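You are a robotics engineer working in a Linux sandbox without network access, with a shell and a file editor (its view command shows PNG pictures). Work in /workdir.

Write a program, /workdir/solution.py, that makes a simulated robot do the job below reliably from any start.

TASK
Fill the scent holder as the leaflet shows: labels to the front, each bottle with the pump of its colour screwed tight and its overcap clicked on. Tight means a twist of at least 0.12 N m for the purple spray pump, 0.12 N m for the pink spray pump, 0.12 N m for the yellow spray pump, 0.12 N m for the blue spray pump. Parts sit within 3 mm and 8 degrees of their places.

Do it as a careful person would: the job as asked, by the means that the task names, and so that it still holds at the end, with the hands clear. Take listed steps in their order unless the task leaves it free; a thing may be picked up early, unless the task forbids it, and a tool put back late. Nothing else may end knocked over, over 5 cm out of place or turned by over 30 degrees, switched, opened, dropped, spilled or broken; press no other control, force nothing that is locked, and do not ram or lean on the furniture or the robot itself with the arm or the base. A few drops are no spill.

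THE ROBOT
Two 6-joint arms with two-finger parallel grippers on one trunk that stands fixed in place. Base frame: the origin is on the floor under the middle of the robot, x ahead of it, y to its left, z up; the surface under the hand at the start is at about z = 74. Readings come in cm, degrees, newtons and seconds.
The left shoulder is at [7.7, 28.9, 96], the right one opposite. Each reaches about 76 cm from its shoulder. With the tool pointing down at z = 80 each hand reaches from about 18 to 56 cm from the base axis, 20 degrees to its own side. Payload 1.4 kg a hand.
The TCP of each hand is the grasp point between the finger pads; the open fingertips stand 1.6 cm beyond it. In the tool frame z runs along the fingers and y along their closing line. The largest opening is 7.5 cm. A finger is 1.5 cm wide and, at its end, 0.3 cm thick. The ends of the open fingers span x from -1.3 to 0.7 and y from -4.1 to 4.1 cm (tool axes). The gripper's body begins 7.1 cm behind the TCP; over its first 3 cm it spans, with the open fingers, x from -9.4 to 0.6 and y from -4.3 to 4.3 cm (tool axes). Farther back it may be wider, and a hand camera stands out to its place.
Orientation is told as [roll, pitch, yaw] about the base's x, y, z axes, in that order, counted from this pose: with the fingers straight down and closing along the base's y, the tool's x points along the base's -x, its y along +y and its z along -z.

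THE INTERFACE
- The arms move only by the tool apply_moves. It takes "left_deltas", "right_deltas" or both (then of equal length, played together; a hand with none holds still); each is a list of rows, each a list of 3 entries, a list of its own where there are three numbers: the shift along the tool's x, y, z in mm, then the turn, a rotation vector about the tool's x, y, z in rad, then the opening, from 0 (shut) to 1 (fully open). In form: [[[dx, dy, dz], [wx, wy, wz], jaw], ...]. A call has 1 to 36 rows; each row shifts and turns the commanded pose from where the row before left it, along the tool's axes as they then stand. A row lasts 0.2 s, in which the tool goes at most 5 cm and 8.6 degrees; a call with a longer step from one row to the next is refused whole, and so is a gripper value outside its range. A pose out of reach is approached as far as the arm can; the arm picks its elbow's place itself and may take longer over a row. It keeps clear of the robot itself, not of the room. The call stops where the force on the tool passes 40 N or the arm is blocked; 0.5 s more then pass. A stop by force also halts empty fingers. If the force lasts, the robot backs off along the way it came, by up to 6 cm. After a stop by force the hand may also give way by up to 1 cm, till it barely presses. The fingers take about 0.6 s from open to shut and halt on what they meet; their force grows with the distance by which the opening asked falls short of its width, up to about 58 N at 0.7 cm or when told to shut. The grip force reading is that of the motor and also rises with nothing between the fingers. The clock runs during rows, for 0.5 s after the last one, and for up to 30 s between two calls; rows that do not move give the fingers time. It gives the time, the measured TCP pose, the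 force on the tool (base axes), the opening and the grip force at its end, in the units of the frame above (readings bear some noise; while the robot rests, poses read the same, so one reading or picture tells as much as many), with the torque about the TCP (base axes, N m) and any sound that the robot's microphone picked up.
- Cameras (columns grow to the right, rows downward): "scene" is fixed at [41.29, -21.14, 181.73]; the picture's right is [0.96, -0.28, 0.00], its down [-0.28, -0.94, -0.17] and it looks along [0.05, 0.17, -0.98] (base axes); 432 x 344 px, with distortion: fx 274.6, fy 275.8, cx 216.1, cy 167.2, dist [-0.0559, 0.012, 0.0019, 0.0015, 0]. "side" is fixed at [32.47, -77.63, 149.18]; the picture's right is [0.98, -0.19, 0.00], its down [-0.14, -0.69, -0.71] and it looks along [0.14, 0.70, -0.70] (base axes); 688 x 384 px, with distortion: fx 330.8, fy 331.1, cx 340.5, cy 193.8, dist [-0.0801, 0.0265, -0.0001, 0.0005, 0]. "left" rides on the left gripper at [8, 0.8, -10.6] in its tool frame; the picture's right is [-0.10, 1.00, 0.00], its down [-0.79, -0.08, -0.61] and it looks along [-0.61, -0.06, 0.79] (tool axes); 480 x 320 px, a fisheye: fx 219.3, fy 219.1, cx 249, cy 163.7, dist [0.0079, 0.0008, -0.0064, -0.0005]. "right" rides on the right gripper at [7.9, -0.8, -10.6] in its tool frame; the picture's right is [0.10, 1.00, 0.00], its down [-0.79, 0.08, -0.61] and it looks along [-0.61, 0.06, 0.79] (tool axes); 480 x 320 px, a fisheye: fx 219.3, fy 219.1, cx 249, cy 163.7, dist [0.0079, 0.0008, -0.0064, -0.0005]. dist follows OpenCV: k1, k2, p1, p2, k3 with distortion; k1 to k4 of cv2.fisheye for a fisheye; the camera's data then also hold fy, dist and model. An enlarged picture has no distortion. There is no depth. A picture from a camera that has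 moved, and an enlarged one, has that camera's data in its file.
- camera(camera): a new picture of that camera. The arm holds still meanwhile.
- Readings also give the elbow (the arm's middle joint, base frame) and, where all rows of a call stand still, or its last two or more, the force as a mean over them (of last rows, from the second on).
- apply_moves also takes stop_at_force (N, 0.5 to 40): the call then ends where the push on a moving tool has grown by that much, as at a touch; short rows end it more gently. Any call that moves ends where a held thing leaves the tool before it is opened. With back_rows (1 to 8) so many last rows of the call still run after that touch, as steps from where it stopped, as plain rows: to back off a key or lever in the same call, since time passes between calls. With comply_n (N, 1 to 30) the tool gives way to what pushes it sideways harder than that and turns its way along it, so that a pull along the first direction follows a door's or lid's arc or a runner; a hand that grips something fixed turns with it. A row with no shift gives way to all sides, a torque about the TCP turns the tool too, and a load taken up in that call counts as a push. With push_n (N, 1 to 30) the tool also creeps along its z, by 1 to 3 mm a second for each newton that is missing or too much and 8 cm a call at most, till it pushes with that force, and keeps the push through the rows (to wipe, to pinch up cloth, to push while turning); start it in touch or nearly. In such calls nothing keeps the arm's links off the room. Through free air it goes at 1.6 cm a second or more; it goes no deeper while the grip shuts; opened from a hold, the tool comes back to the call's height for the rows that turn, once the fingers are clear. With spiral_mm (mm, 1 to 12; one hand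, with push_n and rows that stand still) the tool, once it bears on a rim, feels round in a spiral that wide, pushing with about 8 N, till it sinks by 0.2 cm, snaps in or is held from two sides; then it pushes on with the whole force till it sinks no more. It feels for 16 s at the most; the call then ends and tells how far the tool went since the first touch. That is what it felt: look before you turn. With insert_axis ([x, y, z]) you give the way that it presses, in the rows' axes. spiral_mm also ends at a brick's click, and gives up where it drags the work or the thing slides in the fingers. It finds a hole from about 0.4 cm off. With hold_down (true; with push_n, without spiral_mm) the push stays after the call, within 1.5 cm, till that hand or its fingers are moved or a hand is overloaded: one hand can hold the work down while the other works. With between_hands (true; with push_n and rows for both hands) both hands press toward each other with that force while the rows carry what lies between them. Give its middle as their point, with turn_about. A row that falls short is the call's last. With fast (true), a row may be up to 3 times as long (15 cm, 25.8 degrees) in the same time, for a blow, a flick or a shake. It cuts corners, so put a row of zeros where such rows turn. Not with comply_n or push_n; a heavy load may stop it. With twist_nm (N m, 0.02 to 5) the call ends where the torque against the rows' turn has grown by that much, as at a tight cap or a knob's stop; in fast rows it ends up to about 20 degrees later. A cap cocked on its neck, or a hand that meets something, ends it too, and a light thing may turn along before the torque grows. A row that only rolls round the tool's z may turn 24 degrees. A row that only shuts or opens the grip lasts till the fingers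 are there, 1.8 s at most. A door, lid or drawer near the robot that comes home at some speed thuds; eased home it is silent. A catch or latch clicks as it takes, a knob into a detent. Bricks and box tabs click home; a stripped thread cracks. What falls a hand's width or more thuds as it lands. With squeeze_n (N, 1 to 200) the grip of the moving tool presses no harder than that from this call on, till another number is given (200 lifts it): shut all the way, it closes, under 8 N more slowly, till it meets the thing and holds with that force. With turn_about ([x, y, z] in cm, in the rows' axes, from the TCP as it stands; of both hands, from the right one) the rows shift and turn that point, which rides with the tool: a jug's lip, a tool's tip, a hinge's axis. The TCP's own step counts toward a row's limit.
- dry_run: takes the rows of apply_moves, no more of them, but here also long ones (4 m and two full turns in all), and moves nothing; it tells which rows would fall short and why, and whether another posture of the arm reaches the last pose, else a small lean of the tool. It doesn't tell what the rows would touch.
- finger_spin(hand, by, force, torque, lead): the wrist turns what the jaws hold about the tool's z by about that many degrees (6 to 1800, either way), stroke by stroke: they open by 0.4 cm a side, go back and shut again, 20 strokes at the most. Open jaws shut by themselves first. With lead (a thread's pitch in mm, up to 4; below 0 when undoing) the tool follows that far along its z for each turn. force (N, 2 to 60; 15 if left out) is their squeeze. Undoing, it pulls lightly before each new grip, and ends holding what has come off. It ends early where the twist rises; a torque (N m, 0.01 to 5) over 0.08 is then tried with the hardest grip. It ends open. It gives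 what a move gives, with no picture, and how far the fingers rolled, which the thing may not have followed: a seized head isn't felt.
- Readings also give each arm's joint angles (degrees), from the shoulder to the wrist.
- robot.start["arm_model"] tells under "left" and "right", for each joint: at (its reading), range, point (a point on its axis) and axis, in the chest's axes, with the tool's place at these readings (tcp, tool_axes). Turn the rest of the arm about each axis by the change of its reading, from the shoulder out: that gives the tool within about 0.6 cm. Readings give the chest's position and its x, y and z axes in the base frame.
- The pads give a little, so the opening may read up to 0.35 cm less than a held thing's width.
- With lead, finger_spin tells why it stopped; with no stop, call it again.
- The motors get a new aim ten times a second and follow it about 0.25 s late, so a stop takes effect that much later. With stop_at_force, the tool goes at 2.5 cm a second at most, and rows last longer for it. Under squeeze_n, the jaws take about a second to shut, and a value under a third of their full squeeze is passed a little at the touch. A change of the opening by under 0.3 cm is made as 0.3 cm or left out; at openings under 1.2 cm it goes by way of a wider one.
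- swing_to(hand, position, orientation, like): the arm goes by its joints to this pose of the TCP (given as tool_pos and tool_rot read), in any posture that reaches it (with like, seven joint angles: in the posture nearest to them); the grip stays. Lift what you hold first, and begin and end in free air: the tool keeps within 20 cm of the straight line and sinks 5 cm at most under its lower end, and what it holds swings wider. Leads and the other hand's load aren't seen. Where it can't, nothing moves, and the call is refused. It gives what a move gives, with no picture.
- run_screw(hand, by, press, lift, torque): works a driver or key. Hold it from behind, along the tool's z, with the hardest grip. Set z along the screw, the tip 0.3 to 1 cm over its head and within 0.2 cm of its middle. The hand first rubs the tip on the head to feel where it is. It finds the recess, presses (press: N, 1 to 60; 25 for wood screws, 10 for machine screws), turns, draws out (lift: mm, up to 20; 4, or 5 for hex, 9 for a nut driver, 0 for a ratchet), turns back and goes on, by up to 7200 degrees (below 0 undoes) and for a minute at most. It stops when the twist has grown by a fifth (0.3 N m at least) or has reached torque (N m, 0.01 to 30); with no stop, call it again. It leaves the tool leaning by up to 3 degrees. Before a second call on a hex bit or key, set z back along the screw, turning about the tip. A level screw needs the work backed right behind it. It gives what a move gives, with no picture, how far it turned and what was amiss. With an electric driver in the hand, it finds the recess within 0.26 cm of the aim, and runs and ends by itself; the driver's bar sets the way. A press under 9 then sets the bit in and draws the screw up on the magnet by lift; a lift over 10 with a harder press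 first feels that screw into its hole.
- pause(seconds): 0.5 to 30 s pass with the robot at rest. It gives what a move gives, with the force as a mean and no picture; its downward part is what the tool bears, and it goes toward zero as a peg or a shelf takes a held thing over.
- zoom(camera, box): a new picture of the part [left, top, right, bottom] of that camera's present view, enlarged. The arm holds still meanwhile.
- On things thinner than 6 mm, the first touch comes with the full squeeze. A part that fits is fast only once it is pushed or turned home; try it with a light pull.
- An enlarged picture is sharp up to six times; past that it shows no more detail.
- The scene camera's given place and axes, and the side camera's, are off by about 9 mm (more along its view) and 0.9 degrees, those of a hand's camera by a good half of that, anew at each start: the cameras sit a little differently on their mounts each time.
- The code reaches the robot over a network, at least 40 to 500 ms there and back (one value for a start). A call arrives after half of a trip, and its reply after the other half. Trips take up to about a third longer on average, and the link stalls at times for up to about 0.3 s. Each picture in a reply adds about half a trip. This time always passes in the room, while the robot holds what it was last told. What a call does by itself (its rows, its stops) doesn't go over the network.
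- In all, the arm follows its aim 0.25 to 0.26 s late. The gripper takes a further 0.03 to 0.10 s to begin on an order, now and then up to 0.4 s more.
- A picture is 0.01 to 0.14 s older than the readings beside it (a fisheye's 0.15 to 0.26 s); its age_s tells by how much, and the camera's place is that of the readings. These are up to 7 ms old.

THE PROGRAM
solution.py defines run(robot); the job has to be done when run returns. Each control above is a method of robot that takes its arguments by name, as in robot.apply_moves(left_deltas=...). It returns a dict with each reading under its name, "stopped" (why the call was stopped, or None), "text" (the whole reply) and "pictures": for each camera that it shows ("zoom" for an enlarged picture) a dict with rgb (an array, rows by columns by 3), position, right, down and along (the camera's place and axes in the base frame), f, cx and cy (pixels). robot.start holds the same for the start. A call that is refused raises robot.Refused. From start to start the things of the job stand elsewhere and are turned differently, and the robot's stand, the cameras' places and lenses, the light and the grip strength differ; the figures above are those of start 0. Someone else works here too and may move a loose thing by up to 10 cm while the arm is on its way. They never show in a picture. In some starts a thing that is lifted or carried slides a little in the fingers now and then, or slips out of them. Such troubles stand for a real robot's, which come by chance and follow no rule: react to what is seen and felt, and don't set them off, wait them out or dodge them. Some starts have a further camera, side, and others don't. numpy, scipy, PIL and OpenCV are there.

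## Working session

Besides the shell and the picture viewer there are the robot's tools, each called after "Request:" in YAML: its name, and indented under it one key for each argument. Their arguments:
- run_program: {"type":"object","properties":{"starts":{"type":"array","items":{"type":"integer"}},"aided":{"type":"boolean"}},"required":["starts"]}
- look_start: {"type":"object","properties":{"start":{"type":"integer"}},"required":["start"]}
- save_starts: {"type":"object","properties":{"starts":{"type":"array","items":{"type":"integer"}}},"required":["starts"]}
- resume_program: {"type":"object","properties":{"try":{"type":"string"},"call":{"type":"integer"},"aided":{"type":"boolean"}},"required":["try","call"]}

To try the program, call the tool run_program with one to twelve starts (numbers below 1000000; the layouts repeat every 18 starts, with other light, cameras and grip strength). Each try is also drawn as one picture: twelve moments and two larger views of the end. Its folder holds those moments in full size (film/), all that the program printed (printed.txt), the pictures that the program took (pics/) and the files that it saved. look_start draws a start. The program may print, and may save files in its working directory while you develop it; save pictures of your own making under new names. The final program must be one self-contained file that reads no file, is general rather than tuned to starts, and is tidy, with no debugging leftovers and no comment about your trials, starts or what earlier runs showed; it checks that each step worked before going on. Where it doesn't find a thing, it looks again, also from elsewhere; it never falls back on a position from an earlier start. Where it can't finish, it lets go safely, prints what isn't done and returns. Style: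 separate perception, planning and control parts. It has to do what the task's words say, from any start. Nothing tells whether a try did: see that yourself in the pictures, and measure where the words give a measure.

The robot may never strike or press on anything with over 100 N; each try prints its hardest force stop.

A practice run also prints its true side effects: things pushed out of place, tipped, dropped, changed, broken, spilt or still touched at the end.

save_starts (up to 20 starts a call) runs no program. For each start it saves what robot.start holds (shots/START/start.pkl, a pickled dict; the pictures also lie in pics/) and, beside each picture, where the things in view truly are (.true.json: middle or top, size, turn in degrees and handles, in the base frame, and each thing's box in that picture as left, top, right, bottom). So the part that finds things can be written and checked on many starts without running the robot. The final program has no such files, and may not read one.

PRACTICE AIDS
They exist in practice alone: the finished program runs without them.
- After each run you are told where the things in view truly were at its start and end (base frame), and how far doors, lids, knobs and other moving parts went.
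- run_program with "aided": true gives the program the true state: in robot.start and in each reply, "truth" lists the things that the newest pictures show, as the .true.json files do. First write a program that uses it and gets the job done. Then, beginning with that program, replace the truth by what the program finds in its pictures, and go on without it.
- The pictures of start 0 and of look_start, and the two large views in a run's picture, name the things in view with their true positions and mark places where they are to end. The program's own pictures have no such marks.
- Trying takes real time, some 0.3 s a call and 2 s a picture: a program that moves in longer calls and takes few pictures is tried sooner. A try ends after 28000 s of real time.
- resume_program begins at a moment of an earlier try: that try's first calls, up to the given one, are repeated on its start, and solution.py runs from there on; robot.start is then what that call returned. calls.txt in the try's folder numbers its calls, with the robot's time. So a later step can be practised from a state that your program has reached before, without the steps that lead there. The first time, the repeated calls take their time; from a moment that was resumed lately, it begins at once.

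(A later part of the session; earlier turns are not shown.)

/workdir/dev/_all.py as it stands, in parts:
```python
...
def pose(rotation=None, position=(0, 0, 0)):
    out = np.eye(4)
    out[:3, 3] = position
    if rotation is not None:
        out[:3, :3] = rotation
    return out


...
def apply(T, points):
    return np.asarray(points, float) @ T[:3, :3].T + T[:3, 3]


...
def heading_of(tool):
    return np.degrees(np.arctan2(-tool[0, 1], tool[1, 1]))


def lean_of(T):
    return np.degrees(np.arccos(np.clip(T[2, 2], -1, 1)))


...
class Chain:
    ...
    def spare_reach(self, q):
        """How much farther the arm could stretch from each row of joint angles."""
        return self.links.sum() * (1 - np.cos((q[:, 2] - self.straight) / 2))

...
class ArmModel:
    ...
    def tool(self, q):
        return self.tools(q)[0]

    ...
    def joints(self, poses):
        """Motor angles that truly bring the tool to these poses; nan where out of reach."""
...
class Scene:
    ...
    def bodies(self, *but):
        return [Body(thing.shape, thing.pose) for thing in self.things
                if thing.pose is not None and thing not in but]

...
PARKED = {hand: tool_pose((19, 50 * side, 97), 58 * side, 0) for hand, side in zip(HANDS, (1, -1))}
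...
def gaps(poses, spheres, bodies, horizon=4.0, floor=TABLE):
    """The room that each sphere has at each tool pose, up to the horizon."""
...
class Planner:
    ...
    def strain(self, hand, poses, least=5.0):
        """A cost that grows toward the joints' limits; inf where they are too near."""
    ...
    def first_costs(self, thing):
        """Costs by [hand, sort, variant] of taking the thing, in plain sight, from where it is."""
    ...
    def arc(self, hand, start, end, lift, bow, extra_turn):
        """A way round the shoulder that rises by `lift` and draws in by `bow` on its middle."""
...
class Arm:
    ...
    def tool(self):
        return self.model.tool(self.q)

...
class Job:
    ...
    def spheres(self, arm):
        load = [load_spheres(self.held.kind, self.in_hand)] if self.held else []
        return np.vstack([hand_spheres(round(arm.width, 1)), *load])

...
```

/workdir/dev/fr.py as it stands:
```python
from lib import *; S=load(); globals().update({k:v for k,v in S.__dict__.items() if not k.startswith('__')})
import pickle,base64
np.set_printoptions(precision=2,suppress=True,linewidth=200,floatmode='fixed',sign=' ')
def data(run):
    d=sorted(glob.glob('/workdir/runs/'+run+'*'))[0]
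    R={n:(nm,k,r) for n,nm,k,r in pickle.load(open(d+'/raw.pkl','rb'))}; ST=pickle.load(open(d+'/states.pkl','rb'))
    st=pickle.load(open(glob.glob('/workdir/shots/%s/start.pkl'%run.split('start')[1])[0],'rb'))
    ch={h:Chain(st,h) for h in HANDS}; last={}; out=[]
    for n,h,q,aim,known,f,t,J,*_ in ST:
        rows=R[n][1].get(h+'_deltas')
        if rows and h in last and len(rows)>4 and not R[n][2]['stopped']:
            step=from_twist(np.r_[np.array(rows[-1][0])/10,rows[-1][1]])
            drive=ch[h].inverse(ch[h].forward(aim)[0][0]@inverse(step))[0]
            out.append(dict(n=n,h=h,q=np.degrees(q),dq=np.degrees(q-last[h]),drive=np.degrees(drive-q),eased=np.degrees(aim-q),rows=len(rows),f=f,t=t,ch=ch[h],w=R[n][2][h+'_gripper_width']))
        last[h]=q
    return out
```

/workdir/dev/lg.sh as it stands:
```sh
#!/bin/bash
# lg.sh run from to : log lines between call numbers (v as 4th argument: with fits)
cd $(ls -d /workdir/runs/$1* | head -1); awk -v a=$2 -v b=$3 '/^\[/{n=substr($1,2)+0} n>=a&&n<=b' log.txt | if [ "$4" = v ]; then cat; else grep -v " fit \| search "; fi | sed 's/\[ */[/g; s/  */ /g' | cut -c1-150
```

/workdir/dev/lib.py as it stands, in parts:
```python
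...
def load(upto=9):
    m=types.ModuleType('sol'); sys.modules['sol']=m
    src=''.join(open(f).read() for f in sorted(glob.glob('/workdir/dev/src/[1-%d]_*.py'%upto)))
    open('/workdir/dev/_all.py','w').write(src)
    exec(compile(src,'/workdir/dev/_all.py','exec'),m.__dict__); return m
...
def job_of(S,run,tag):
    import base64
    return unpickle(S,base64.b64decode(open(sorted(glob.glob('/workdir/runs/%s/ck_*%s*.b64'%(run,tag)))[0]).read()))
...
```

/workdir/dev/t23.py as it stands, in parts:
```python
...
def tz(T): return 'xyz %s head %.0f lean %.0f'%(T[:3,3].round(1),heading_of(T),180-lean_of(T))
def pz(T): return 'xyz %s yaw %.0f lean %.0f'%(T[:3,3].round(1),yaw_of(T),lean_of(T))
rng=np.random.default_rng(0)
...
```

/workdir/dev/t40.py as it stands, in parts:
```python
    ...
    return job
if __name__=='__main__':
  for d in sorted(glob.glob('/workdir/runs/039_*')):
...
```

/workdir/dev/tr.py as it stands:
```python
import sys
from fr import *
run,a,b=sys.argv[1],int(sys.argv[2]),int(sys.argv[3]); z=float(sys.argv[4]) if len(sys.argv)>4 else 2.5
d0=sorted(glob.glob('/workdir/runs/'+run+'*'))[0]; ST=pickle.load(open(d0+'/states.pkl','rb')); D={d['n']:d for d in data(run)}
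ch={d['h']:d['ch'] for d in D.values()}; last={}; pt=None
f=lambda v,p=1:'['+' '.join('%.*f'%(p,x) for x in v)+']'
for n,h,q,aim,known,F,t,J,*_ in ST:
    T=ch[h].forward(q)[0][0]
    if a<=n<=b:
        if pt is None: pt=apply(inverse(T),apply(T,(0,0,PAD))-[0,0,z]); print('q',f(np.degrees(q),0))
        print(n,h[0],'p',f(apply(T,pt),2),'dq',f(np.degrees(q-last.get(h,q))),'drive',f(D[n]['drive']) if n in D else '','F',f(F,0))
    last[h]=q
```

```bash
cd /workdir/dev && python3 tr.py 040_start15 700 750 1.2 | cut -c1-200
```

```text
q [21 32 77 51 92 9]
700 r p [48.22 -13.47 89.60] dq [0.0 0.0 0.7 -0.8 -0.0 0.0] drive [0.1 -1.1 -0.1 -0.4 0.0 0.1] F [6 2 1]
701 r p [48.25 -13.46 89.22] dq [0.0 -0.0 0.9 -1.1 -0.0 -0.0] drive [0.1 -0.9 -0.0 -0.4 0.0 0.1] F [6 2 2]
702 r p [48.15 -13.48 88.73] dq [0.0 0.0 1.1 -1.0 0.0 -0.0] drive [0.0 -0.8 -0.1 -0.6 0.0 0.1] F [6 2 2]
705 r p [48.20 -13.59 88.41] dq [-0.2 0.1 0.6 -0.7 -0.2 0.0] drive [-0.0 1.2 -0.3 -0.3 -0.5 -0.8] F [2 1 1]
706 r p [48.19 -13.55 87.86] dq [0.1 0.1 1.2 -1.4 0.1 -0.0] drive [0.0 1.4 -0.6 -0.1 -0.3 -0.4] F [-0 0 1]
707 r p [48.27 -13.39 87.53] dq [0.2 0.0 0.8 -1.2 0.0 -0.0] drive [-0.1 1.6 -0.4 -0.1 -0.3 -0.8] F [-2 -1 -0]
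708 r p [48.29 -13.49 87.00] dq [-0.1 0.1 1.1 -1.3 -0.0 0.0] drive [-0.1 1.8 -0.6 -0.0 -0.2 -0.8] F [-2 -1 0]
709 r p [48.28 -13.38 86.32] dq [0.1 0.4 0.9 -1.3 0.0 -0.0] drive [-0.1 1.7 -0.5 0.0 -0.2 -0.9] F [-1 0 2]
712 r p [48.41 -13.42 85.96] dq [-0.1 0.1 0.8 -1.3 0.0 -0.0] drive [-0.2 1.7 -0.7 0.1 -0.2 -0.5] F [-1 -0 -0]
713 r p [48.05 -13.60 84.46] dq [0.0 2.0 -0.0 0.1 0.2 0.0] drive [0.1 -1.5 -1.3 0.8 -0.2 -0.0] F [1 1 -2]
714 r p [48.07 -13.61 84.56] dq [-0.1 -0.1 -0.0 0.1 -0.2 -0.1] drive [0.1 -2.3 -1.4 2.2 -0.9 -0.1] F [5 2 -3]
715 r p [47.98 -13.55 85.40] dq [0.1 -1.2 -0.0 0.6 0.1 0.1] drive [-0.1 -2.1 -1.4 1.6 -0.6 -0.2] F [3 1 -3]
718 r p [48.00 -13.55 85.47] dq [-0.0 -0.0 -0.1 0.1 0.0 -0.0] drive  F [2 0 -4]
719 r p [48.09 -13.56 85.86] dq [-0.0 -0.5 -0.0 0.1 0.1 0.0] drive  F [3 0 -4]
720 r p [48.14 -13.56 86.38] dq [0.0 -0.7 -0.0 0.2 0.1 0.0] drive  F [4 2 -4]
721 r p [48.12 -13.53 86.30] dq [0.1 0.1 0.1 -0.1 0.0 -0.0] drive  F [-1 0 -3]
722 r p [48.26 -13.55 86.35] dq [-0.1 -0.0 0.0 -0.3 -0.0 -0.0] drive [0.0 -0.9 -1.5 -0.9 -0.3 -0.2] F [1 0 -2]
723 r p [48.29 -13.42 86.38] dq [0.0 -0.0 -0.0 -0.1 -0.2 0.0] drive [-0.0 -0.9 -1.5 -1.7 -0.9 -0.2] F [1 0 -3]
724 r p [48.44 -13.44 86.38] dq [-0.1 0.0 0.0 -0.3 0.0 -0.0] drive  F [-0 -0 -2]
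725 r p [48.49 -13.38 86.41] dq [-0.0 -0.0 -0.0 -0.1 -0.1 0.0] drive [0.0 -0.9 -1.4 -0.6 -0.2 -0.2] F [-0 -1 -3]
726 r p [48.68 -13.28 86.49] dq [0.0 -0.0 -0.0 -0.4 -0.0 0.0] drive [-0.0 -0.9 -1.4 -0.6 -0.4 -0.2] F [3 2 -0]
727 r p [48.67 -13.27 86.49] dq [0.0 -0.0 0.0 0.0 -0.0 0.0] drive  F [-1 -0 -2]
728 r p [48.68 -13.23 86.50] dq [0.1 -0.0 0.0 -0.1 0.0 -0.0] drive  F [-0 -0 -2]
729 r p [48.67 -13.21 86.50] dq [0.0 0.0 -0.1 0.1 -0.0 0.0] drive  F [2 1 -1]
730 r p [48.67 -13.22 86.42] dq [-0.1 0.0 0.1 -0.2 -0.1 0.0] drive  F [-0 0 -1]
731 r p [48.64 -13.21 86.38] dq [0.0 0.0 0.1 -0.0 -0.0 0.0] drive  F [-2 -1 0]
732 r p [48.64 -13.26 86.32] dq [-0.0 0.1 0.0 -0.0 0.0 -0.0] drive  F [-3 -2 2]
733 r p [48.56 -13.27 86.15] dq [0.1 0.2 0.0 0.0 0.1 -0.0] drive  F [-6 -2 0]
734 r p [48.57 -13.26 86.12] dq [0.0 0.1 -0.0 -0.0 0.1 0.0] drive  F [-5 -2 3]
735 r p [48.53 -13.37 85.96] dq [-0.1 0.2 -0.0 0.1 0.1 0.0] drive  F [-5 -2 3]
736 r p [48.52 -13.33 85.92] dq [0.1 0.0 0.0 -0.0 0.0 -0.0] drive  F [-7 -3 5]
737 r p [48.52 -13.32 85.89] dq [0.0 0.1 -0.1 0.1 -0.0 0.0] drive  F [-7 -4 6]
738 r p [48.61 -13.33 86.30] dq [-0.0 -0.4 -0.3 0.3 0.1 -0.0] drive  F [4 1 -2]
739 r p [48.61 -13.34 86.24] dq [-0.0 0.1 0.0 -0.0 0.0 -0.0] drive  F [2 1 -2]
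740 r p [48.98 -12.93 86.92] dq [-0.1 0.4 -2.1 1.3 -0.9 0.0] drive [0.1 1.4 -2.4 1.7 -0.5 -0.2] F [-3 -2 -1]
741 r p [48.76 -13.09 86.46] dq [0.1 1.0 -0.8 1.2 0.4 -0.0] drive [0.0 1.6 -2.0 1.8 0.9 -0.2] F [-2 -1 -2]
742 r p [48.60 -13.40 86.53] dq [-0.2 -0.0 -0.2 0.8 0.3 0.0] drive [0.2 -0.1 -1.2 -0.3 -0.2 -0.2] F [-2 -1 -1]
743 r p [48.54 -13.35 85.92] dq [0.1 0.8 -0.0 -0.2 0.1 0.0] drive [-0.0 -0.6 -1.2 0.4 -0.1 -0.2] F [1 -1 -1]
746 r p [48.52 -13.38 85.76] dq [-0.0 0.1 0.1 -0.1 0.0 -0.0] drive  F [-2 -2 3]
747 r p [48.58 -13.37 85.72] dq [-0.1 0.1 -0.1 -0.1 -0.1 -0.0] drive  F [-5 -2 3]
748 r p [48.43 -13.39 85.05] dq [0.1 0.9 -0.0 -0.0 0.1 -0.0] drive  F [-2 -2 2]
749 r p [48.49 -13.44 87.91] dq [-0.1 -1.4 -4.3 5.5 -0.0 0.0] drive [0.1 -1.6 -1.9 1.6 -0.1 -0.2] F [3 2 -1]
750 r p [48.24 -13.49 90.76] dq [0.1 -1.4 -4.3 5.5 -0.0 -0.1] drive [0.4 -0.9 -2.7 2.0 -0.1 -0.1] F [-1 -0 -1]
```

```bash
cd /workdir/dev && cat > t50.py <<'E'
import pickle,glob,sys,numpy as np
d=sorted(glob.glob('/workdir/runs/040_start15*'))[0]
R=pickle.load(open(d+'/raw.pkl','rb'))
for n,name,k,r in R:
    if 712<=n<=715:
        print(n,name,r['clock'])
        for row in k['right_deltas']: print('   ',np.round(row[0],1),np.round(np.degrees(row[1]),2))
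E
python3 t50.py; cat fr.py | head -40
```

```text
712 apply_moves 1387.4
    [ 2.9 -2.   9.7] [0.11 0.2  0.21]
    [0. 0. 0.] [0. 0. 0.]
    [0. 0. 0.] [0. 0. 0.]
    [0. 0. 0.] [0. 0. 0.]
    [-3.   1.9 -6.3] [-0.15 -0.6   0.1 ]
713 apply_moves 1389.7
    [-2.4  0.7 -4.1] [ 0.14 -0.5   0.15]
    [19.7 -3.4 30.7] [ 0.72  4.69 -1.45]
    [-17.1   2.5 -32.3] [-0.72 -4.69  1.45]
    [-10.5   5.   -5.3] [-1.43 -1.49  0.03]
    [10.6 -5.2  4.9] [ 1.43  1.49 -0.03]
    [  8.  -10.9  -1.7] [0.77 2.25 1.08]
    [-7.9 11.1  1.2] [-0.77 -2.25 -1.08]
    [ 3.7 -1.   4.5] [ 0.09  1.04 -0.13]
714 apply_moves 1391.3
    [ -1.3   2.3 -12.2] [-0.92 -0.44  0.01]
    [0. 0. 0.] [0. 0. 0.]
    [0. 0. 0.] [0. 0. 0.]
    [0. 0. 0.] [0. 0. 0.]
    [ 0.4 -1.1  5.2] [ 0.41  0.16 -0.  ]
715 apply_moves 1393.0
    [ -4.1   0.4 -11.7] [-0.19 -1.18  0.02]
    [0. 0. 0.] [0. 0. 0.]
    [0. 0. 0.] [0. 0. 0.]
    [0. 0. 0.] [0. 0. 0.]
    [ 0.6 -0.   5.1] [ 0.04  0.22 -0.  ]
from lib import *; S=load(); globals().update({k:v for k,v in S.__dict__.items() if not k.startswith('__')})
import pickle,base64
np.set_printoptions(precision=2,suppress=True,linewidth=200,floatmode='fixed',sign=' ')
def data(run):
    d=sorted(glob.glob('/workdir/runs/'+run+'*'))[0]
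    R={n:(nm,k,r) for n,nm,k,r in pickle.load(open(d+'/raw.pkl','rb'))}; ST=pickle.load(open(d+'/states.pkl','rb'))
    st=pickle.load(open(glob.glob('/workdir/shots/%s/start.pkl'%run.split('start')[1])[0],'rb'))
    ch={h:Chain(st,h) for h in HANDS}; last={}; out=[]
    for n,h,q,aim,known,f,t,J,*_ in ST:
        rows=R[n][1].get(h+'_deltas')
        if rows and h in last and len(rows)>4 and not R[n][2]['stopped']:
            step=from_twist(np.r_[np.array(rows[-1][0])/10,rows[-1][1]])
            drive=ch[h].inverse(ch[h].forward(aim)[0][0]@inverse(step))[0]
            out.append(dict(n=n,h=h,q=np.degrees(q),dq=np.degrees(q-last[h]),drive=np.degrees(drive-q),eased=np.degrees(aim-q),rows=len(rows),f=f,t=t,ch=ch[h],w=R[n][2][h+'_gripper_width']))
        last[h]=q
    return out
```

```bash
cd /workdir/runs && ls | wc -l; ls | tail -60 | tr '\n' ' '; echo; grep -H "STOP" */log.txt | grep -v "force\b.*passed" | cut -c1-200 | head -50
```

```text
96
024_start1 025_start1 026_start1 027_start1 028_start1 029_start7 030_start7 031_start7 032_start7 033_start1 034_start1 035_start1 036_start0 036_start1 036_start2 036_start3 036_start4 036_start5 037_start0 037_start1 037_start2 037_start3 037_start4 037_start5 038_start1 038_start10 038_start11 038_start12 038_start2 038_start3 038_start4 038_start5 038_start6 038_start7 038_start8 038_start9 039_start10 039_start13 039_start14 039_start15 039_start16 039_start17 039_start18 039_start2 039_start21 039_start28 039_start3 039_start8 040_start1 040_start10 040_start12 040_start13 040_start14 040_start15 040_start16 040_start2 040_start5 040_start6 040_start7 040_start9 
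036_start4/log.txt:[873 1644s] STOP stopped in row 6 (right hand): the held thing left the tool; the commanded pose is now the measured one
038_start10/log.txt:[1039 2024s] STOP stopped in row 6 (right hand): the held thing left the tool; the commanded pose is now the measured one
038_start3/log.txt:[127 226s] STOP stopped in row 7 (left hand): the held thing left the tool; the commanded pose is now the measured one
038_start3/log.txt:[276 517s] STOP stopped in row 8 (right hand): the held thing left the tool; the commanded pose is now the measured one
039_start21/log.txt:[419 813s] STOP stopped in row 12 (right hand): the held thing left the tool; the commanded pose is now the measured one
039_start3/log.txt:[253 432s] STOP stopped in row 20 (right hand): the held thing left the tool; the commanded pose is now the measured one
040_start12/log.txt:[267 435s] STOP stopped in row 6 (left hand): the held thing left the tool; the commanded pose is now the measured one
```

```bash
cd /workdir/dev && ./lg.sh 040_start2 990 1110 | grep -v "settle\|stack" | cut -c1-170 | head -90
```

```text
[991 2153s] inspect blue pump
[991 2153s] go right xyz [29.9 -8.8 85.8] head 40 lean 20
[993 2158s] PLAN blue pump xyz [32.85 -6.41 75.55] yaw 149.9 lean 89.6 right xyz [31.4 -5.6 76.3] head 150 lean 30 final
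[993 2158s] pick right blue pump xyz [-0.8 0. 1.6] head -0 lean 60
[993 2158s] go right xyz [31.4 -5.6 81.8] head 150 lean 30
[1014 2206s] held 1 0.84 [0.95 0.07 0.01] [1.15 -15.87 -0.02] xyz [32.29 -6.19 82.95] yaw 151.0 lean 72.9
[1014 2206s] insert right blue pump
[1014 2206s] go right xyz [47.9 -11.9 95.4] head -41 lean 44
[1017 2218s] held 1 0.78 [0.01 0.02 -0. ] [0.27 -0.09 0.01] xyz [48.82 -12.96 93.88] yaw -40.9 lean 0.9
[1022 2226s] held 1 0.82 [-0.01 0.02 -0.01] [0.3 0.05 0.01] xyz [48.59 -12.82 92.23] yaw -40.8 lean 0.5
[1025 2230s] line_up [-0.04 -0.02 -0.78] -> [-0.17 -0.16 -0.82] in 2
[1030 2238s] plunge -0.06 [0.17 -0. 0.06] [-2.4 -2.9 0.5] in 5
[1036 2250s] sink -0.19 [-0.17 -0.07 0.19] [-0.2 -0.1 -0.3] in 6
[1036 2250s] FED blue pump 0.70 tries 1 [0. 0.]
[1037 2250s] held 1 0.86 [-0.27 -0.01 -0.04] [-0.26 6.45 -0.13] xyz [48.53 -12.58 88.03] yaw -41.0 lean 6.1
[1042 2258s] sink -0.23 [0.21 -0.05 0.23] [-0.7 0.7 1.3] in 4
[1043 2258s] held 1 0.75 [-0.02 -0.01 -0.02] [0.02 -0.31 -0.01] xyz [48.47 -12.89 85.69] yaw -40.8 lean 0.9
[1053 2275s] held 1 0.81 [-0.86 -0.07 0.03] [-1.32 19.39 -0.18] xyz [48.23 -12.72 85.27] yaw -41.7 lean 20.5
[1061 2290s] line_up [1.39 -0.38 -0.57] -> [-0.22 -0.12 -1.1 ] in 7
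[1067 2300s] plunge 1.19 [-0.31 -0.1 -1.19] [-7. -3.4 6. ] in 6
[1073 2310s] held 1 0.55 [-0.19 0.07 0.34] [-0.42 17.04 0.13] xyz [49.76 -12.81 85.54] yaw -40.8 lean 16.7
[1074 2310s] held 4 0.95 [-0.68 -0.01 0.19] [1.05 33.03 -0.2 ] xyz [49.34 -12.54 85.39] yaw -40.5 lean 32.8
[1083 2328s] line_up [-0.49 -1.1 -0.66] -> [-0.4 -0.7 -0.83] in 8
[1088 2336s] plunge 1.46 [-0.83 -0.48 -1.46] [-3.7 -2.5 5.3] in 5
[1097 2354s] TROUBLE blue pump ['the right hand does not get to its pose']
[1097 2354s] CHECKPOINT rec
[1097 2354s] recover blue pump
[1098 2356s] release right
[1101 2362s] withdraw right
[1101 2362s] find blue pump
[1101 2362s] go right xyz [19. -50. 97.] head -58 lean 0
[1102 2363s] SETBACK the right hand finds no free way ['find', 'sweep', 'park', 'route']
[1102 2363s] TROUBLE blue pump ['the right hand finds no free way']
[1102 2363s] CHECKPOINT rec
[1102 2363s] recover blue pump
[1103 2365s] withdraw right
[1103 2365s] find blue pump
[1103 2365s] go right xyz [19. -50. 97.] head -58 lean 0
[1103 2365s] SETBACK the right hand finds no free way ['find', 'sweep', 'park', 'route']
[1103 2365s] TROUBLE blue pump ['the right hand finds no free way']
[1103 2365s] CHECKPOINT rec
[1103 2365s] recover blue pump
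[1104 2367s] withdraw right
[1104 2367s] find blue pump
[1104 2367s] go right xyz [19. -50. 97.] head -58 lean 0
[1104 2367s] SETBACK the right hand finds no free way ['find', 'sweep', 'park', 'route']
[1104 2367s] let_go
[1104 2367s] withdraw right
[1104 2367s] go right xyz [19. -50. 97.] head -58 lean 0
[1104 2367s] SETBACK the right hand finds no free way ['install', 'let_go', 'park', 'route']
[1104 2367s] FAILED blue pump ['the right hand finds no free way']
[1104 2367s] CHECKPOINT bluepump
[1104 2367s] INSTALL blue pump
[1104 2367s] TROUBLE blue pump ['the right hand finds no free way']
[1104 2367s] CHECKPOINT rec
[1104 2367s] recover blue pump
[1105 2369s] withdraw right
[1105 2369s] find blue pump
[1105 2369s] go right xyz [19. -50. 97.] head -58 lean 0
[1105 2369s] SETBACK the right hand finds no free way ['find', 'sweep', 'park', 'route']
[1105 2369s] TROUBLE blue pump ['the right hand finds no free way']
[1105 2369s] CHECKPOINT rec
[1105 2369s] recover blue pump
[1106 2371s] withdraw right
[1106 2371s] find blue pump
[1106 2371s] go right xyz [19. -50. 97.] head -58 lean 0
[1106 2371s] SETBACK the right hand finds no free way ['find', 'sweep', 'park', 'route']
[1106 2371s] TROUBLE blue pump ['the right hand finds no free way']
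[1106 2371s] CHECKPOINT rec
[1106 2371s] recover blue pump
[1107 2372s] withdraw right
[1107 2372s] find blue pump
[1107 2372s] go right xyz [19. -50. 97.] head -58 lean 0
[1107 2372s] SETBACK the right hand finds no free way ['find', 'sweep', 'park', 'route']
[1107 2372s] TROUBLE blue pump ['the right hand finds no free way']
[1107 2372s] CHECKPOINT rec
[1107 2372s] recover blue pump
[1108 2374s] withdraw right
[1108 2374s] find blue pump
[1108 2374s] go right xyz [19. -50. 97.] head -58 lean 0
[1108 2374s] SETBACK the right hand finds no free way ['find', 'sweep', 'park', 'route']
[1108 2374s] TROUBLE blue pump ['the right hand finds no free way']
[1108 2374s] CHECKPOINT rec
[1108 2374s] recover blue pump
[1109 2376s] withdraw right
[1109 2376s] find blue pump
[1109 2376s] go right xyz [19. -50. 97.] head -58 lean 0
[1109 2376s] SETBACK the right hand finds no free way ['find', 'sweep', 'park', 'route']
[1109 2376s] TROUBLE blue pump ['the right hand finds no free way']
[1109 2376s] CHECKPOINT rec
```

```bash
cd /workdir/dev && for x in 036_start4:873 038_start10:1039 038_start3:127 038_start3:276 039_start21:419 039_start3:253 040_start12:267; do r=${x%:*}; n=${x#*:}; echo "== $x"; ./lg.sh $r $((n-3)) $((n+22)) | grep -v "settle\|stack\|CHECK\|SURVEY\|TEXT stopped\|withdraw\|TROUBLE\|go \|recover" | cut -c1-140 | head -9; done
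```

```text
== 036_start4:873
[870 1636s] twist 0.117 head 75 [7.6 2.1 1.3]
[871 1639s] twist 0.139 head 54 [5.8 1.8 0. ]
[872 1641s] twist 0.177 head 33 [2. 1.1 0.2]
[873 1644s] STOP stopped in row 6 (right hand): the held thing left the tool; the commanded pose is now the measured one
[873 1644s] Traceback (most recent call last):
 File "solution.py", line 1997, in run
 try: main(Spy(robot))
 ~~~~^^^^^^^^^^^^
 File "solution.py", line 2012, in run
== 038_start10:1039
[1038 2021s] held 1 0.95 [-0. 0.01 -0.05] [0.92 -0.17 0.02] xyz [56.95 -34.45 85.09] yaw 103.7 lean 0.6
[1038 2021s] insert right yellow pump
[1039 2024s] STOP stopped in row 6 (right hand): the held thing left the tool; the commanded pose is now the measured one
[1039 2024s] SETBACK the right arm was stopped: stopped in row 6 (right hand): the held thing left the tool; the commanded pose is now the m
[1041 2027s] find yellow pump
[1052 2036s] spot yellow pump [57.27 -34.33 82.4 ]
[1054 2048s] inspect yellow pump
[1056 2051s] PLAN yellow pump xyz [56.95 -34.86 81.33] yaw 98.8 lean 0.0 right xyz [56.7 -35. 83.4] head 19 lean 20 final
[1056 2051s] pick right yellow pump xyz [-0.1 0.3 2. ] head -80 lean 20
== 038_start3:127
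[127 226s] STOP stopped in row 7 (left hand): the held thing left the tool; the commanded pose is now the measured one
[127 226s] SETBACK the left arm was stopped: stopped in row 7 (left hand): the held thing left the tool; the commanded pose is now the measu
[129 227s] held 1 0.23 [0.09 0.14 -0.12] [0.58 -0.3 0.21] xyz [44.71 19.26 77.84] yaw -132.7 lean 1.4
[130 227s] held 4 0.95 [0.13 0.16 -4.07] [-0.69 -0.33 0.39] xyz [44.75 19.2 73.88] yaw -132.5 lean 0.1
[130 227s] PLAN pink bottle xyz [44.75 19.2 73.88] yaw -132.5 lean 0.1 left xyz [44.5 19.5 80.3] head -43 lean 25 final
[130 227s] seat left pink bottle
[133 237s] held 1 0.93 [-0.06 0. -0.08] [0.06 -0.07 6.28] xyz [47.27 -1.82 79.72] yaw -83.4 lean 1.9
[135 239s] held 1 0.93 [-0.06 -0. -0.08] [0.04 -0.06 6.21] xyz [48.17 -1.93 78.29] yaw -89.6 lean 0.7
[141 248s] held 1 0.94 [-0.06 0. -0.08] [0.07 -0.07 6.27] xyz [47.93 -1.98 77.37] yaw -89.5 lean 0.3
== 038_start3:276
[275 513s] held 1 0.64 [-0.03 -0.05 0.04] [-0.34 -0.03 -0.02] xyz [32.38 -5.9 81.37] yaw -74.8 lean 0.8
[275 513s] seat right blue bottle
[276 517s] STOP stopped in row 8 (right hand): the held thing left the tool; the commanded pose is now the measured one
[276 517s] SETBACK the right arm was stopped: stopped in row 8 (right hand): the held thing left the tool; the commanded pose is now the mea
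[278 520s] find blue bottle
[290 531s] spot blue bottle [29.55 -3.56 76.1 ]
[293 543s] inspect blue bottle
[295 546s] PLAN blue bottle xyz [30.2 -7.12 76.33] yaw 67.2 lean 89.5 left xyz [29.1 -1.1 77.1] head -80 lean 35 xyz [32. 6. 74.] yaw -120.0
[295 546s] pick left blue bottle xyz [-0.7 0. 6.1] head 180 lean 55
== 039_start21:419
[418 809s] held 1 0.99 [-0.08 -0.02 -0.01] [-0.13 0.09 -0.13] xyz [32.45 -5.82 81.25] yaw -135.1 lean 1.0
[418 809s] seat right blue bottle
[419 813s] STOP stopped in row 12 (right hand): the held thing left the tool; the commanded pose is now the measured one
[419 813s] SETBACK the right arm was stopped: stopped in row 12 (right hand): the held thing left the tool; the commanded pose is now the me
[420 814s] find blue bottle
[432 825s] spot blue bottle [31.1 -12.75 77.89]
[434 837s] inspect blue bottle
[440 850s] PLAN blue bottle xyz [31.19 -12.71 74.09] yaw -121.0 lean 0.0 right xyz [31.1 -12.8 80.6] head 59 lean 10 final
[440 850s] pick right blue bottle xyz [0.2 -0. 6.5] head 180 lean 10
== 039_start3:253
[252 426s] held 1 0.84 [-0.1 -0.05 -0. ] [-0.42 0.46 -0.03] xyz [35.21 15.41 81.35] yaw -147.8 lean 0.5
[252 426s] seat right yellow bottle
[253 432s] STOP stopped in row 20 (right hand): the held thing left the tool; the commanded pose is now the measured one
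[253 432s] SETBACK the right arm was stopped: stopped in row 20 (right hand): the held thing left the tool; the commanded pose is now the me
[254 433s] find yellow bottle
[266 444s] MOVED yellow cap xyz [38.26 -15.81 74. ] yaw 0.7 lean 0.0 -> xyz [40.93 -23.11 74. ] yaw 0.8 lean 0.0
[266 444s] spot yellow bottle [36.62 -12.69 76.1 ]
[268 454s] inspect yellow bottle
[270 457s] PLAN yellow bottle xyz [33.44 -14.98 76.21] yaw -51.9 lean 89.8 right xyz [37.8 -11.5 77.1] head 38 lean 0 xyz [33.94 -15.37 76.4
== 040_start12:267
[267 435s] STOP stopped in row 6 (left hand): the held thing left the tool; the commanded pose is now the measured one
[267 435s] SETBACK the left arm was stopped: stopped in row 6 (left hand): the held thing left the tool; the commanded pose is now the measu
[269 437s] held 1 0.15 [0.18 -0.05 0.04] [-0.4 -0.63 0.18] xyz [46.79 33.11 78.07] yaw -92.8 lean 0.5
[270 437s] held 4 0.84 [0.23 -0.36 -4.11] [-2.9 -1.02 2.33] xyz [46.54 33.11 73.92] yaw -90.6 lean 2.1
[270 437s] PLAN yellow bottle xyz [46.54 33.11 73.92] yaw -90.6 lean 2.1 left xyz [46.4 33.2 80.3] head -1 lean 23 final
[270 437s] seat left yellow bottle
[273 446s] held 1 0.98 [-0.06 0.23 0.1 ] [2.08 0.01 1.54] xyz [47.41 1.09 80.53] yaw -88.3 lean 1.3
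[275 448s] held 1 0.98 [-0.07 0.22 0.11] [2.1 0.07 1.68] xyz [47.13 0.6 77.98] yaw -89.4 lean 0.5
[281 456s] held 1 0.98 [-0.05 0.41 0.12] [3.18 0. 1.84] xyz [47.82 0.98 77.38] yaw -89.4 lean 0.8
```

```bash
cd /workdir/dev && cat lib.py | head -60; cat > t51.py <<'E'
from lib import *; S=load(); globals().update({k:v for k,v in S.__dict__.items() if not k.startswith('__')})
np.set_printoptions(precision=2,suppress=True,linewidth=200)
job=job_of(S,'040_start2','1102_rec')
a=job.arms['right']; print(np.degrees(a.q), np.degrees(a.chain.limits), np.degrees(a.model.errors[:6]), a.width, a.tool[:3,3], heading_of(a.tool), 180-lean_of(a.tool))
print(job.planner.strain('right',a.tool[None],0.5), a.chain.spare_reach(a.q[None]))
print(gaps(a.tool[None], job.spheres(a), job.scene.bodies()).min())
for shape in [(0,0,0),(4,0,0),(7,4,0),(11,9,0),(4,0,1),(11,9,1)]:
    p=job.planner.arc('right',a.tool,PARKED['right'],*shape); s=job.planner.strain('right',p,0.5); print(shape,np.isfinite(s).astype(int), gaps(p,job.spheres(a),job.scene.bodies()).min(1)[:8])
    print(np.degrees(a.model.joints(p))[~np.isfinite(s)][:3])
E
python3 t51.py
```

```text
import glob,sys,types
def load(upto=9):
    m=types.ModuleType('sol'); sys.modules['sol']=m
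    src=''.join(open(f).read() for f in sorted(glob.glob('/workdir/dev/src/[1-%d]_*.py'%upto)))
    open('/workdir/dev/_all.py','w').write(src)
    exec(compile(src,'/workdir/dev/_all.py','exec'),m.__dict__); return m
def overlay(S,pic,bodies,others=(),flip=False,scale=1):
    import cv2,numpy as np
    im=np.clip(pic.rgb[...,::-1]*255,0,255).astype(np.uint8).copy()
    for b in bodies:
        for e in S.visible_edges(pic,b,[o for o in others if o is not b]):
            off,q=S.find_edge(pic,e,3)
            for x,f,s in zip(e.pixels,off,q):
                ok=s>.3 and abs(f)<1.8
                cv2.circle(im,tuple(int(round(v)) for v in x),0 if ok else 1,(0,255,0) if ok else (0,0,255),-1)
    return im[::-1,::-1] if flip else im

def unpickle(S,data):
    import pickle,io,zlib
    class U(pickle.Unpickler):
        def persistent_load(s,p): return None if p=='robot' else getattr(S,p)
    return U(io.BytesIO(zlib.decompress(data))).load()
def cases(S,run):
    import pickle,cv2
    d=sorted(glob.glob('/workdir/runs/'+run+'*'))[0]; nz,C=pickle.load(open(d+'/cases.pkl','rb'))
    Z=sorted(glob.glob(d+'/pics/*_zoom.png'),key=lambda f:int(f.split('/')[-1].split('_')[0]))[-nz:]
    for c in C:
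        c=unpickle(S,c); c['pic']=lambda c=c:S.Picture(cv2.imread(Z[c['src'][0]])[...,::-1]*c['src'][2],c['focal'],c['centre'],c['camera'],c['joints'])
        c['shape']=c['a'][0].shape if c['name']=='fit' else c['a'][0]; yield c
def job_of(S,run,tag):
    import base64
    return unpickle(S,base64.b64decode(open(sorted(glob.glob('/workdir/runs/%s/ck_*%s*.b64'%(run,tag)))[0]).read()))
def picture_of(S,job,f,hand='right'):
    import json,cv2
    d=json.load(open(f[:-3]+'json')); m=job.calibration.models[hand]
    q=m.chain.inverse(S.camera_pose(d)@S.inverse(m.given_mount))[0]
    return S.Picture(cv2.imread(f)[...,::-1]*job.cameras.gains[hand],d['f'],(d['cx'],d['cy']),job.calibration.camera(hand,q),q)
[ 44.08  36.55 116.22 -39.89 176.79  23.7 ] [[-148.  -88.    2.  -88.    2. -118.]
 [ 173.  118.  175.   88.  178.  118.]] [-0.53  0.01 -0.13  0.95  2.62 -2.84] 4.24 [ 47.68 -13.41  90.65] -45.904428815428645 89.75822960895862
[inf] [19.3]
1.8887485258601413
(0, 0, 0) [0 0 1 1 1 1 1 1 1 1 1 1 1 1 1 1 1 1 1 1 1 1 1 1 1 1 1 1 1 1 1 1 1] [1.87 1.83 1.97 2.28 3.54 4.   4.   4.  ]
[[ 43.91  35.42 114.58 -27.89 176.57  32.94]
 [ 43.37  34.36 112.53 -14.49 175.85  43.2 ]]
(4, 0, 0) [0 0 0 1 1 1 1 1 1 1 1 1 1 1 1 1 1 1 1 1 1 1 1 1 1 1 1 1 1 1 1 1 1 1 1 1] [1.94 2.4  3.61 4.   4.   4.   4.   4.  ]
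[[ 43.94  34.98 114.69 -28.64 176.61  31.86]
 [ 43.49  33.48 112.46 -14.83 176.01  41.93]
 [ 42.73  32.07 111.54  -7.23 174.97  47.19]]
(7, 4, 0) [0 0 0 1 1 1 1 1 1 1 1 1 1 1 1 1 1 1 1 1 1 1 1 1 1 1 1 1 1 1 1 1 1 1 1 1 1 1 1] [2.17 3.53 4.   4.   4.   4.   4.   4.  ]
[[ 44.13  33.89 113.61 -19.2  176.77  39.12]
 [ 43.91  32.43 110.25  -0.24 176.36  53.23]
 [ 43.45  30.76 109.75   6.85 175.57  58.13]]
(11, 9, 0) [0 0 0 0 1 1 1 1 1 1 1 1 1 1 1 1 1 1 1 1 1 1 1 1 1 1 1 1 1 1 1 1 1 1 1 1 1 1 1 1 1 1 1 1] [2.94 4.   4.   4.   4.   4.   4.   4.  ]
[[ 44.32  33.35 110.53  -3.13 176.93  51.55]
 [ 44.37  34.   103.03  28.03 176.67  75.79]
 [ 44.23  32.22 103.14  33.9  176.1   79.95]]
(4, 0, 1) [0 0 0 1 1 1 1 1 1 1 1 1 1 1 1 1 1 1 1 1 1 1 1 1 1 1 1 1 1 0 0 0 0 0 0 0 0 0 0 0 0 0 0 0 0 0 0 0 1 1 1 1 1 1 1 1 1 1 1 1 1 1 1 1 1 1 1 1 1 1 1 1 1] [1.91 1.98 2.15 2.94 3.51 3.76 4.   4.  ]
[[ 44.05  36.49 116.83 -43.25 176.6   20.9 ]
 [ 43.94  36.42 117.9  -48.15 176.    16.99]
 [ 43.75  35.89 119.03 -50.92 174.99  14.81]]
(11, 9, 1) [0 0 0 0 1 1 1 1 1 1 1 1 1 1 1 1 1 1 1 1 1 1 1 1 1 1 1 1 1 1 1 0 0 0 0 0 0 0 0 0 0 0 0 0 0 0 0 0 0 0 0 0 0 0 0 0 0 0 0 1 1 1 1 1 1 1 1 1 1 1 1 1 1 1 1 1 1 1 1 1 1] [2.23 3.01 4.   4.   4.   4.   4.   4.  ]
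[[ 44.24  34.8  116.4  -34.09 176.8   27.93]
 [ 44.34  33.65 118.22 -37.81 176.5   24.87]
 [ 44.38  32.45 120.39 -42.69 175.87  20.95]]
```

```bash
cd /workdir/runs && for d in 040_start*; do echo "== $d"; awk '/DROP/{print; k=1; n=0} k&&/PLAN|no hand|cannot be found|DONE|FAILED/{if(n<2)print; n++} /DONE|FAILED/{k=0}' $d/log.txt | sed 's/\[ */[/g; s/  */ /g' | cut -c1-125; done; ls 040_start1 | grep -v "^o[0-9]\|^ck_"
```

```text
== 040_start1
[670 1394s] DROP yellow pump xyz [58.3 -27.52 98.61] yaw 93.3 lean 0.4
[687 1423s] SETBACK no hand can bring the yellow pump to its place ['work', 'install', 'carry', 'transfer']
[689 1436s] FAILED yellow pump ['no hand can bring the yellow pump to its place']
[1154 2408s] DROP pink cap xyz [49.73 -5.81 92.66] yaw -27.6 lean 0.3
[1173 2441s] SETBACK no hand can bring the pink cap to its place ['work', 'install', 'carry', 'transfer']
[1175 2454s] FAILED pink cap ['no hand can bring the pink cap to its place']
[1282 2643s] DROP blue cap xyz [44.27 -39.98 86.29] yaw -14.3 lean 0.1
[1299 2668s] PLAN blue cap xyz [53.21 -46.48 75.07] yaw -36.6 lean 91.0 right xyz [51.2 -45. 75.7] head -37 lean 46 xyz [37. 
[1331 2758s] PLAN blue cap xyz [35.94 11.73 74. ] yaw -28.3 lean 0.0 right xyz [36. 11.4 76.7] head 92 lean 20 final
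== 040_start10
[444 945s] DROP pink pump xyz [54.61 -15.47 92.53] yaw 92.5 lean 0.3
[464 982s] SETBACK no hand can bring the pink pump to its place ['work', 'install', 'carry', 'transfer']
[465 992s] FAILED pink pump ['no hand can bring the pink pump to its place']
[957 2088s] DROP yellow cap xyz [38.86 -9. 85.61] yaw -8.2 lean 0.3
[1019 2235s] SETBACK no hand can bring the yellow cap to its place ['work', 'install', 'carry', 'transfer']
[1021 2249s] FAILED yellow cap ['no hand can bring the yellow cap to its place']
[1041 2291s] DROP blue cap xyz [47.67 -24.11 82.95] yaw 13.0 lean 0.7
[1058 2319s] PLAN blue cap xyz [53.57 -35.51 75.43] yaw 37.5 lean 90.1 right xyz [51.6 -37.1 76.1] head 37 lean 45 xyz [32. -
[1092 2399s] PLAN blue cap xyz [31.88 -11.37 74. ] yaw 111.2 lean 0.0 right xyz [32. -11.6 76.8] head 111 lean 15 final
== 040_start12
[770 1403s] DROP yellow pump xyz [53.68 -8.07 98.05] yaw 116.2 lean 1.0
[788 1434s] PLAN yellow pump xyz [55.64 -9.53 75.7 ] yaw -7.4 lean 104.3 right xyz [54.2 -9.3 76.2] head -7 lean 19 xyz [32.5
[819 1497s] SETBACK no hand can bring the yellow pump to its place ['work', 'install', 'carry', 'transfer']
[1249 2394s] DROP purple cap xyz [41.7 9.74 90.85] yaw 59.3 lean 0.6
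[1270 2438s] SETBACK no hand can bring the purple cap to its place ['work', 'install', 'carry', 'transfer']
[1272 2451s] FAILED purple cap ['no hand can bring the purple cap to its place']
[1488 2821s] DROP blue cap xyz [47.63 -7.37 91.03] yaw -9.4 lean 0.6
[1506 2847s] PLAN blue cap xyz [48.64 -19.48 73.73] yaw 4.2 lean 0.0 right xyz [48.4 -19.5 76.5] head 4 lean 15 final
[1701 3113s] PLAN blue cap xyz [47.05 -7.26 90.41] yaw 30.2 lean 2.9 right xyz [47. -7.3 93.2] head 30 lean 12 final
== 040_start13
[446 905s] DROP purple pump xyz [47.06 -0.9 95.85] yaw 145.5 lean 0.9
[468 955s] SETBACK no hand can bring the purple pump to its place ['work', 'install', 'carry', 'transfer']
[470 968s] FAILED purple pump ['no hand can bring the purple pump to its place']
[1216 2577s] DROP purple cap xyz [49.08 -2.92 93.32] yaw 102.0 lean 0.4
[1308 2754s] FAILED purple cap ['the purple cap is not where it was']
[1328 2797s] DROP pink cap xyz [47.16 -37.9 88.38] yaw -17.2 lean 0.2
[1345 2823s] PLAN pink cap xyz [46.6 -37.8 74.04] yaw -5.3 lean 0.0 right xyz [46.3 -37.8 76.8] head -5 lean 20 final
[1611 3262s] PLAN pink cap xyz [48.66 -2.56 90.74] yaw 13.9 lean 7.7 right xyz [48.5 -2.6 93.4] head 14 lean 27 final
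== 040_start14
[477 878s] DROP pink pump xyz [51.01 10.07 94.27] yaw 114.3 lean 0.3
[496 913s] SETBACK no hand can bring the pink pump to its place ['work', 'install', 'carry', 'transfer']
[498 924s] FAILED pink pump ['no hand can bring the pink pump to its place']
[932 1796s] DROP purple cap xyz [46.66 -14.17 84.51] yaw 14.5 lean 2.4
[950 1826s] SETBACK no hand can bring the purple cap to its place ['work', 'install', 'carry', 'transfer']
[951 1836s] FAILED purple cap ['no hand can bring the purple cap to its place']
== 040_start15
[796 1547s] DROP blue pump xyz [56.2 -36.76 89.96] yaw 54.0 lean 1.2
[854 1690s] SETBACK the blue pump cannot be found ['work', 'install', 'recover', 'find']
[854 1690s] TROUBLE blue pump ['the blue pump cannot be found']
== 040_start16
[432 808s] DROP pink pump xyz [61.07 -22.09 90.88] yaw 63.7 lean 0.4
[451 838s] SETBACK no hand can bring the pink pump to its place ['work', 'install', 'carry', 'transfer']
[452 847s] FAILED pink pump ['no hand can bring the pink pump to its place']
[1051 1992s] DROP blue cap xyz [44.47 -20.08 84.61] yaw -9.2 lean 0.7
[1068 2017s] PLAN blue cap xyz [45.56 -17.34 75.13] yaw 70.7 lean 90.6 right xyz [44.8 -19.5 75.9] head -109 lean 26 final
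[1253 2270s] PLAN blue cap xyz [48.45 -6.29 91.53] yaw -15.1 lean 1.0 right xyz [47.7 -6.1 93.8] head -15 lean 65 final
== 040_start2
[946 2064s] DROP blue pump xyz [51.49 -15.63 94.15] yaw 86.9 lean 0.1
[964 2096s] PLAN blue pump xyz [48.84 -21.04 75.15] yaw -163.5 lean 89.2 right xyz [47.5 -21.4 76. ] head 16 lean 14 xyz [32.
[993 2158s] PLAN blue pump xyz [32.85 -6.41 75.55] yaw 149.9 lean 89.6 right xyz [31.4 -5.6 76.3] head 150 lean 30 final
== 040_start5
[784 1520s] DROP blue pump xyz [53.12 -21.91 94.01] yaw 96.9 lean 0.7
[801 1547s] PLAN blue pump xyz [46.78 -22.88 75.16] yaw -170.5 lean 89.0 right xyz [45.4 -23.1 76.1] head 10 lean 14 xyz [32.
[840 1622s] PLAN blue pump xyz [32.19 -6.82 75.56] yaw 135.1 lean 89.5 right xyz [31. -5.7 76.4] head 135 lean 30 final
[1017 1982s] DROP purple cap xyz [41.77 -4.63 90.56] yaw 35.8 lean 0.3
[1035 2011s] SETBACK no hand can bring the purple cap to its place ['work', 'install', 'carry', 'transfer']
[1036 2022s] FAILED purple cap ['no hand can bring the purple cap to its place']
[1058 2070s] DROP pink cap xyz [48.43 -0.87 92.6 ] yaw 131.0 lean 0.3
[1077 2101s] SETBACK no hand can bring the pink cap to its place ['work', 'install', 'carry', 'transfer']
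[1079 2114s] FAILED pink cap ['no hand can bring the pink cap to its place']
== 040_start6
[754 1560s] DROP blue pump xyz [50.29 -20.91 94.24] yaw 112.5 lean 0.7
[771 1588s] SETBACK no hand can bring the blue pump to its place ['work', 'install', 'carry', 'transfer']
[772 1598s] FAILED blue pump ['no hand can bring the blue pump to its place']
[926 1899s] DROP pink cap xyz [48.04 -4.66 91.44] yaw -56.7 lean 0.7
[944 1930s] PLAN pink cap xyz [51.15 15.27 75. ] yaw 30.9 lean 89.5 left xyz [52.7 16.2 75.9] head 31 lean 6 xyz [33.3 -5.25 
[976 2013s] PLAN pink cap xyz [33.73 -5.25 75.34] yaw -149.3 lean 89.8 left xyz [31.8 -6.4 76.2] head -149 lean 25 final
== 040_start7
[729 1367s] DROP yellow pump xyz [52.29 -11.88 99.23] yaw 127.5 lean 1.7
[749 1400s] SETBACK no hand can bring the yellow pump to its place ['work', 'install', 'carry', 'transfer']
[751 1413s] FAILED yellow pump ['no hand can bring the yellow pump to its place']
[1176 2195s] DROP blue cap xyz [44.96 -29.2 87.45] yaw 9.1 lean 0.2
[1193 2219s] PLAN blue cap xyz [45.45 -32.32 74.01] yaw 3.1 lean 0.0 right xyz [45.2 -32.3 76.8] head -7 lean 15 final
[1256 2314s] DONE blue cap ['test drop']
== 040_start9
[456 871s] DROP purple pump xyz [49.91 9.45 100.28] yaw 137.3 lean 1.0
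[475 903s] PLAN purple pump xyz [36.85 -4.49 75.08] yaw 59.9 lean 89.2 left xyz [37.5 -3.4 76. ] head -120 lean 4 xyz [31.61 
[518 996s] PLAN purple pump xyz [31.2 11.46 75.73] yaw 54.5 lean 89.4 left xyz [32.2 12.9 76.5] head 54 lean 34 final
[1217 2442s] DROP purple cap xyz [42.66 3.05 91.15] yaw 44.7 lean 0.3
[1235 2470s] SETBACK no hand can bring the purple cap to its place ['work', 'install', 'carry', 'transfer']
[1236 2480s] FAILED purple cap ['no hand can bring the purple cap to its place']
[1413 2802s] DROP blue cap xyz [44.4 -16.35 88.19] yaw 15.1 lean 0.0
[1430 2827s] PLAN blue cap xyz [44.41 -16.57 74.02] yaw -0.2 lean 0.0 right xyz [44.2 -16.7 76.8] head 40 lean 15 final
[1503 2932s] DONE blue cap ['test drop']
calls.txt
cases.pkl
film
film.png
log.txt
pics
printed.txt
raw.pkl
solution.py
states.pkl
```

```bash
cd /workdir/dev && cat > t52.py <<'E'
from lib import *; S=load(); globals().update({k:v for k,v in S.__dict__.items() if not k.startswith('__')})
np.set_printoptions(precision=1,suppress=True,linewidth=200)
CASES=[(1,'0689_yellowpump'),(10,'0465_pinkpump'),(12,'yellowpump'),(13,'0470_purplepump'),(14,'0498_pinkpump'),(16,'0452_pinkpump'),(6,'0772_bluepump'),(7,'0751_yellowpump'),
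(1,'1175_pinkcap'),(10,'1021_yellowcap'),(12,'1272_purplecap'),(14,'0951_purplecap'),(5,'1036_purplecap'),(5,'1079_pinkcap'),(9,'1236_purplecap')]
def get(s,tag):
    job=job_of(S,'040_start%d'%s,tag); name=tag.split('_')[-1]
    return job,[t for t in job.scene.things if t.colour and t.colour+t.kind==name][0]
if __name__=='__main__':
  tiles=[]
  for s,tag in CASES:
    job,t=get(s,tag); P=job.planner
    if t.pose is None: print(s,tag,None); continue
    im=np.full((300,400,3),255,np.uint8); px=lambda p:np.int32(np.c_[200-p[:,1]*4,380-p[:,0]*4.4])
    for o in job.scene.things:
        if o.pose is not None:
            for so in o.shape:
                cv2.polylines(im,[cv2.convexHull(px(apply(o.pose,so.points)))],True,(0,0,255) if o is t else (120,120,120))
    c=P.first_costs(t); b=job.scene.bodies; job.scene.bodies=lambda *a:[]; c2=P.first_costs(t); job.scene.bodies=b
    cv2.putText(im,'%d %s %d/%d'%(s,t,np.isfinite(c).sum(),np.isfinite(c2).sum()),(3,290),0,0.6,(0,0,0),1); tiles.append(im)
    print(s,t,t.pose[:3,3],'yaw %.0f lean %.0f'%(np.degrees(np.arctan2(t.pose[1,2],t.pose[0,2])),lean_of(t.pose)),'grasps',np.isfinite(c).sum(),'without bodies',np.isfinite(c2).sum())
  tiles+=[tiles[0]*0+255]*(-len(tiles)%4)
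  cv2.imwrite('m.png',np.vstack([np.hstack(tiles[i:i+4]) for i in range(0,len(tiles),4)]))
E
python3 t52.py
```

```text
1 yellow pump [ 56.2 -20.2  75.1] yaw -153 lean 89 grasps 0 without bodies 8
10 pink pump [ 43.8 -26.4  75.5] yaw 45 lean 90 grasps 0 without bodies 13
12 yellow pump [55.6 -8.9 75.1] yaw -170 lean 90 grasps 0 without bodies 7
13 purple pump [42.7 -0.6 75.1] yaw -109 lean 89 grasps 0 without bodies 31
14 pink pump [58.7 13.9 75. ] yaw 76 lean 90 grasps 0 without bodies 0
16 pink pump [ 61.1 -20.1  75. ] yaw 161 lean 89 grasps 0 without bodies 2
6 blue pump [ 45.6 -27.1  75.1] yaw -170 lean 90 grasps 0 without bodies 12
7 yellow pump [62.8 -8.5 74.9] yaw 176 lean 89 grasps 0 without bodies 0
1 pink cap [45.4  3.4 75.4] yaw 90 lean 90 grasps 0 without bodies 24
10 yellow cap [43.8  0.6 75.2] yaw -90 lean 91 grasps 0 without bodies 21
12 purple cap [42.4 -0.1 77. ] yaw -142 lean 180 grasps 12 without bodies 603
14 purple cap [ 42.  -11.1  77.1] yaw -112 lean 178 grasps 220 without bodies 471
5 purple cap [ 42.3 -12.8  74. ] yaw -149 lean 77 grasps 0 without bodies 0
5 pink cap [65.6  3.4 74.6] yaw 170 lean 89 grasps 0 without bodies 0
9 purple cap [42.1 -6.6 75.6] yaw -75 lean 92 grasps 0 without bodies 40
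```

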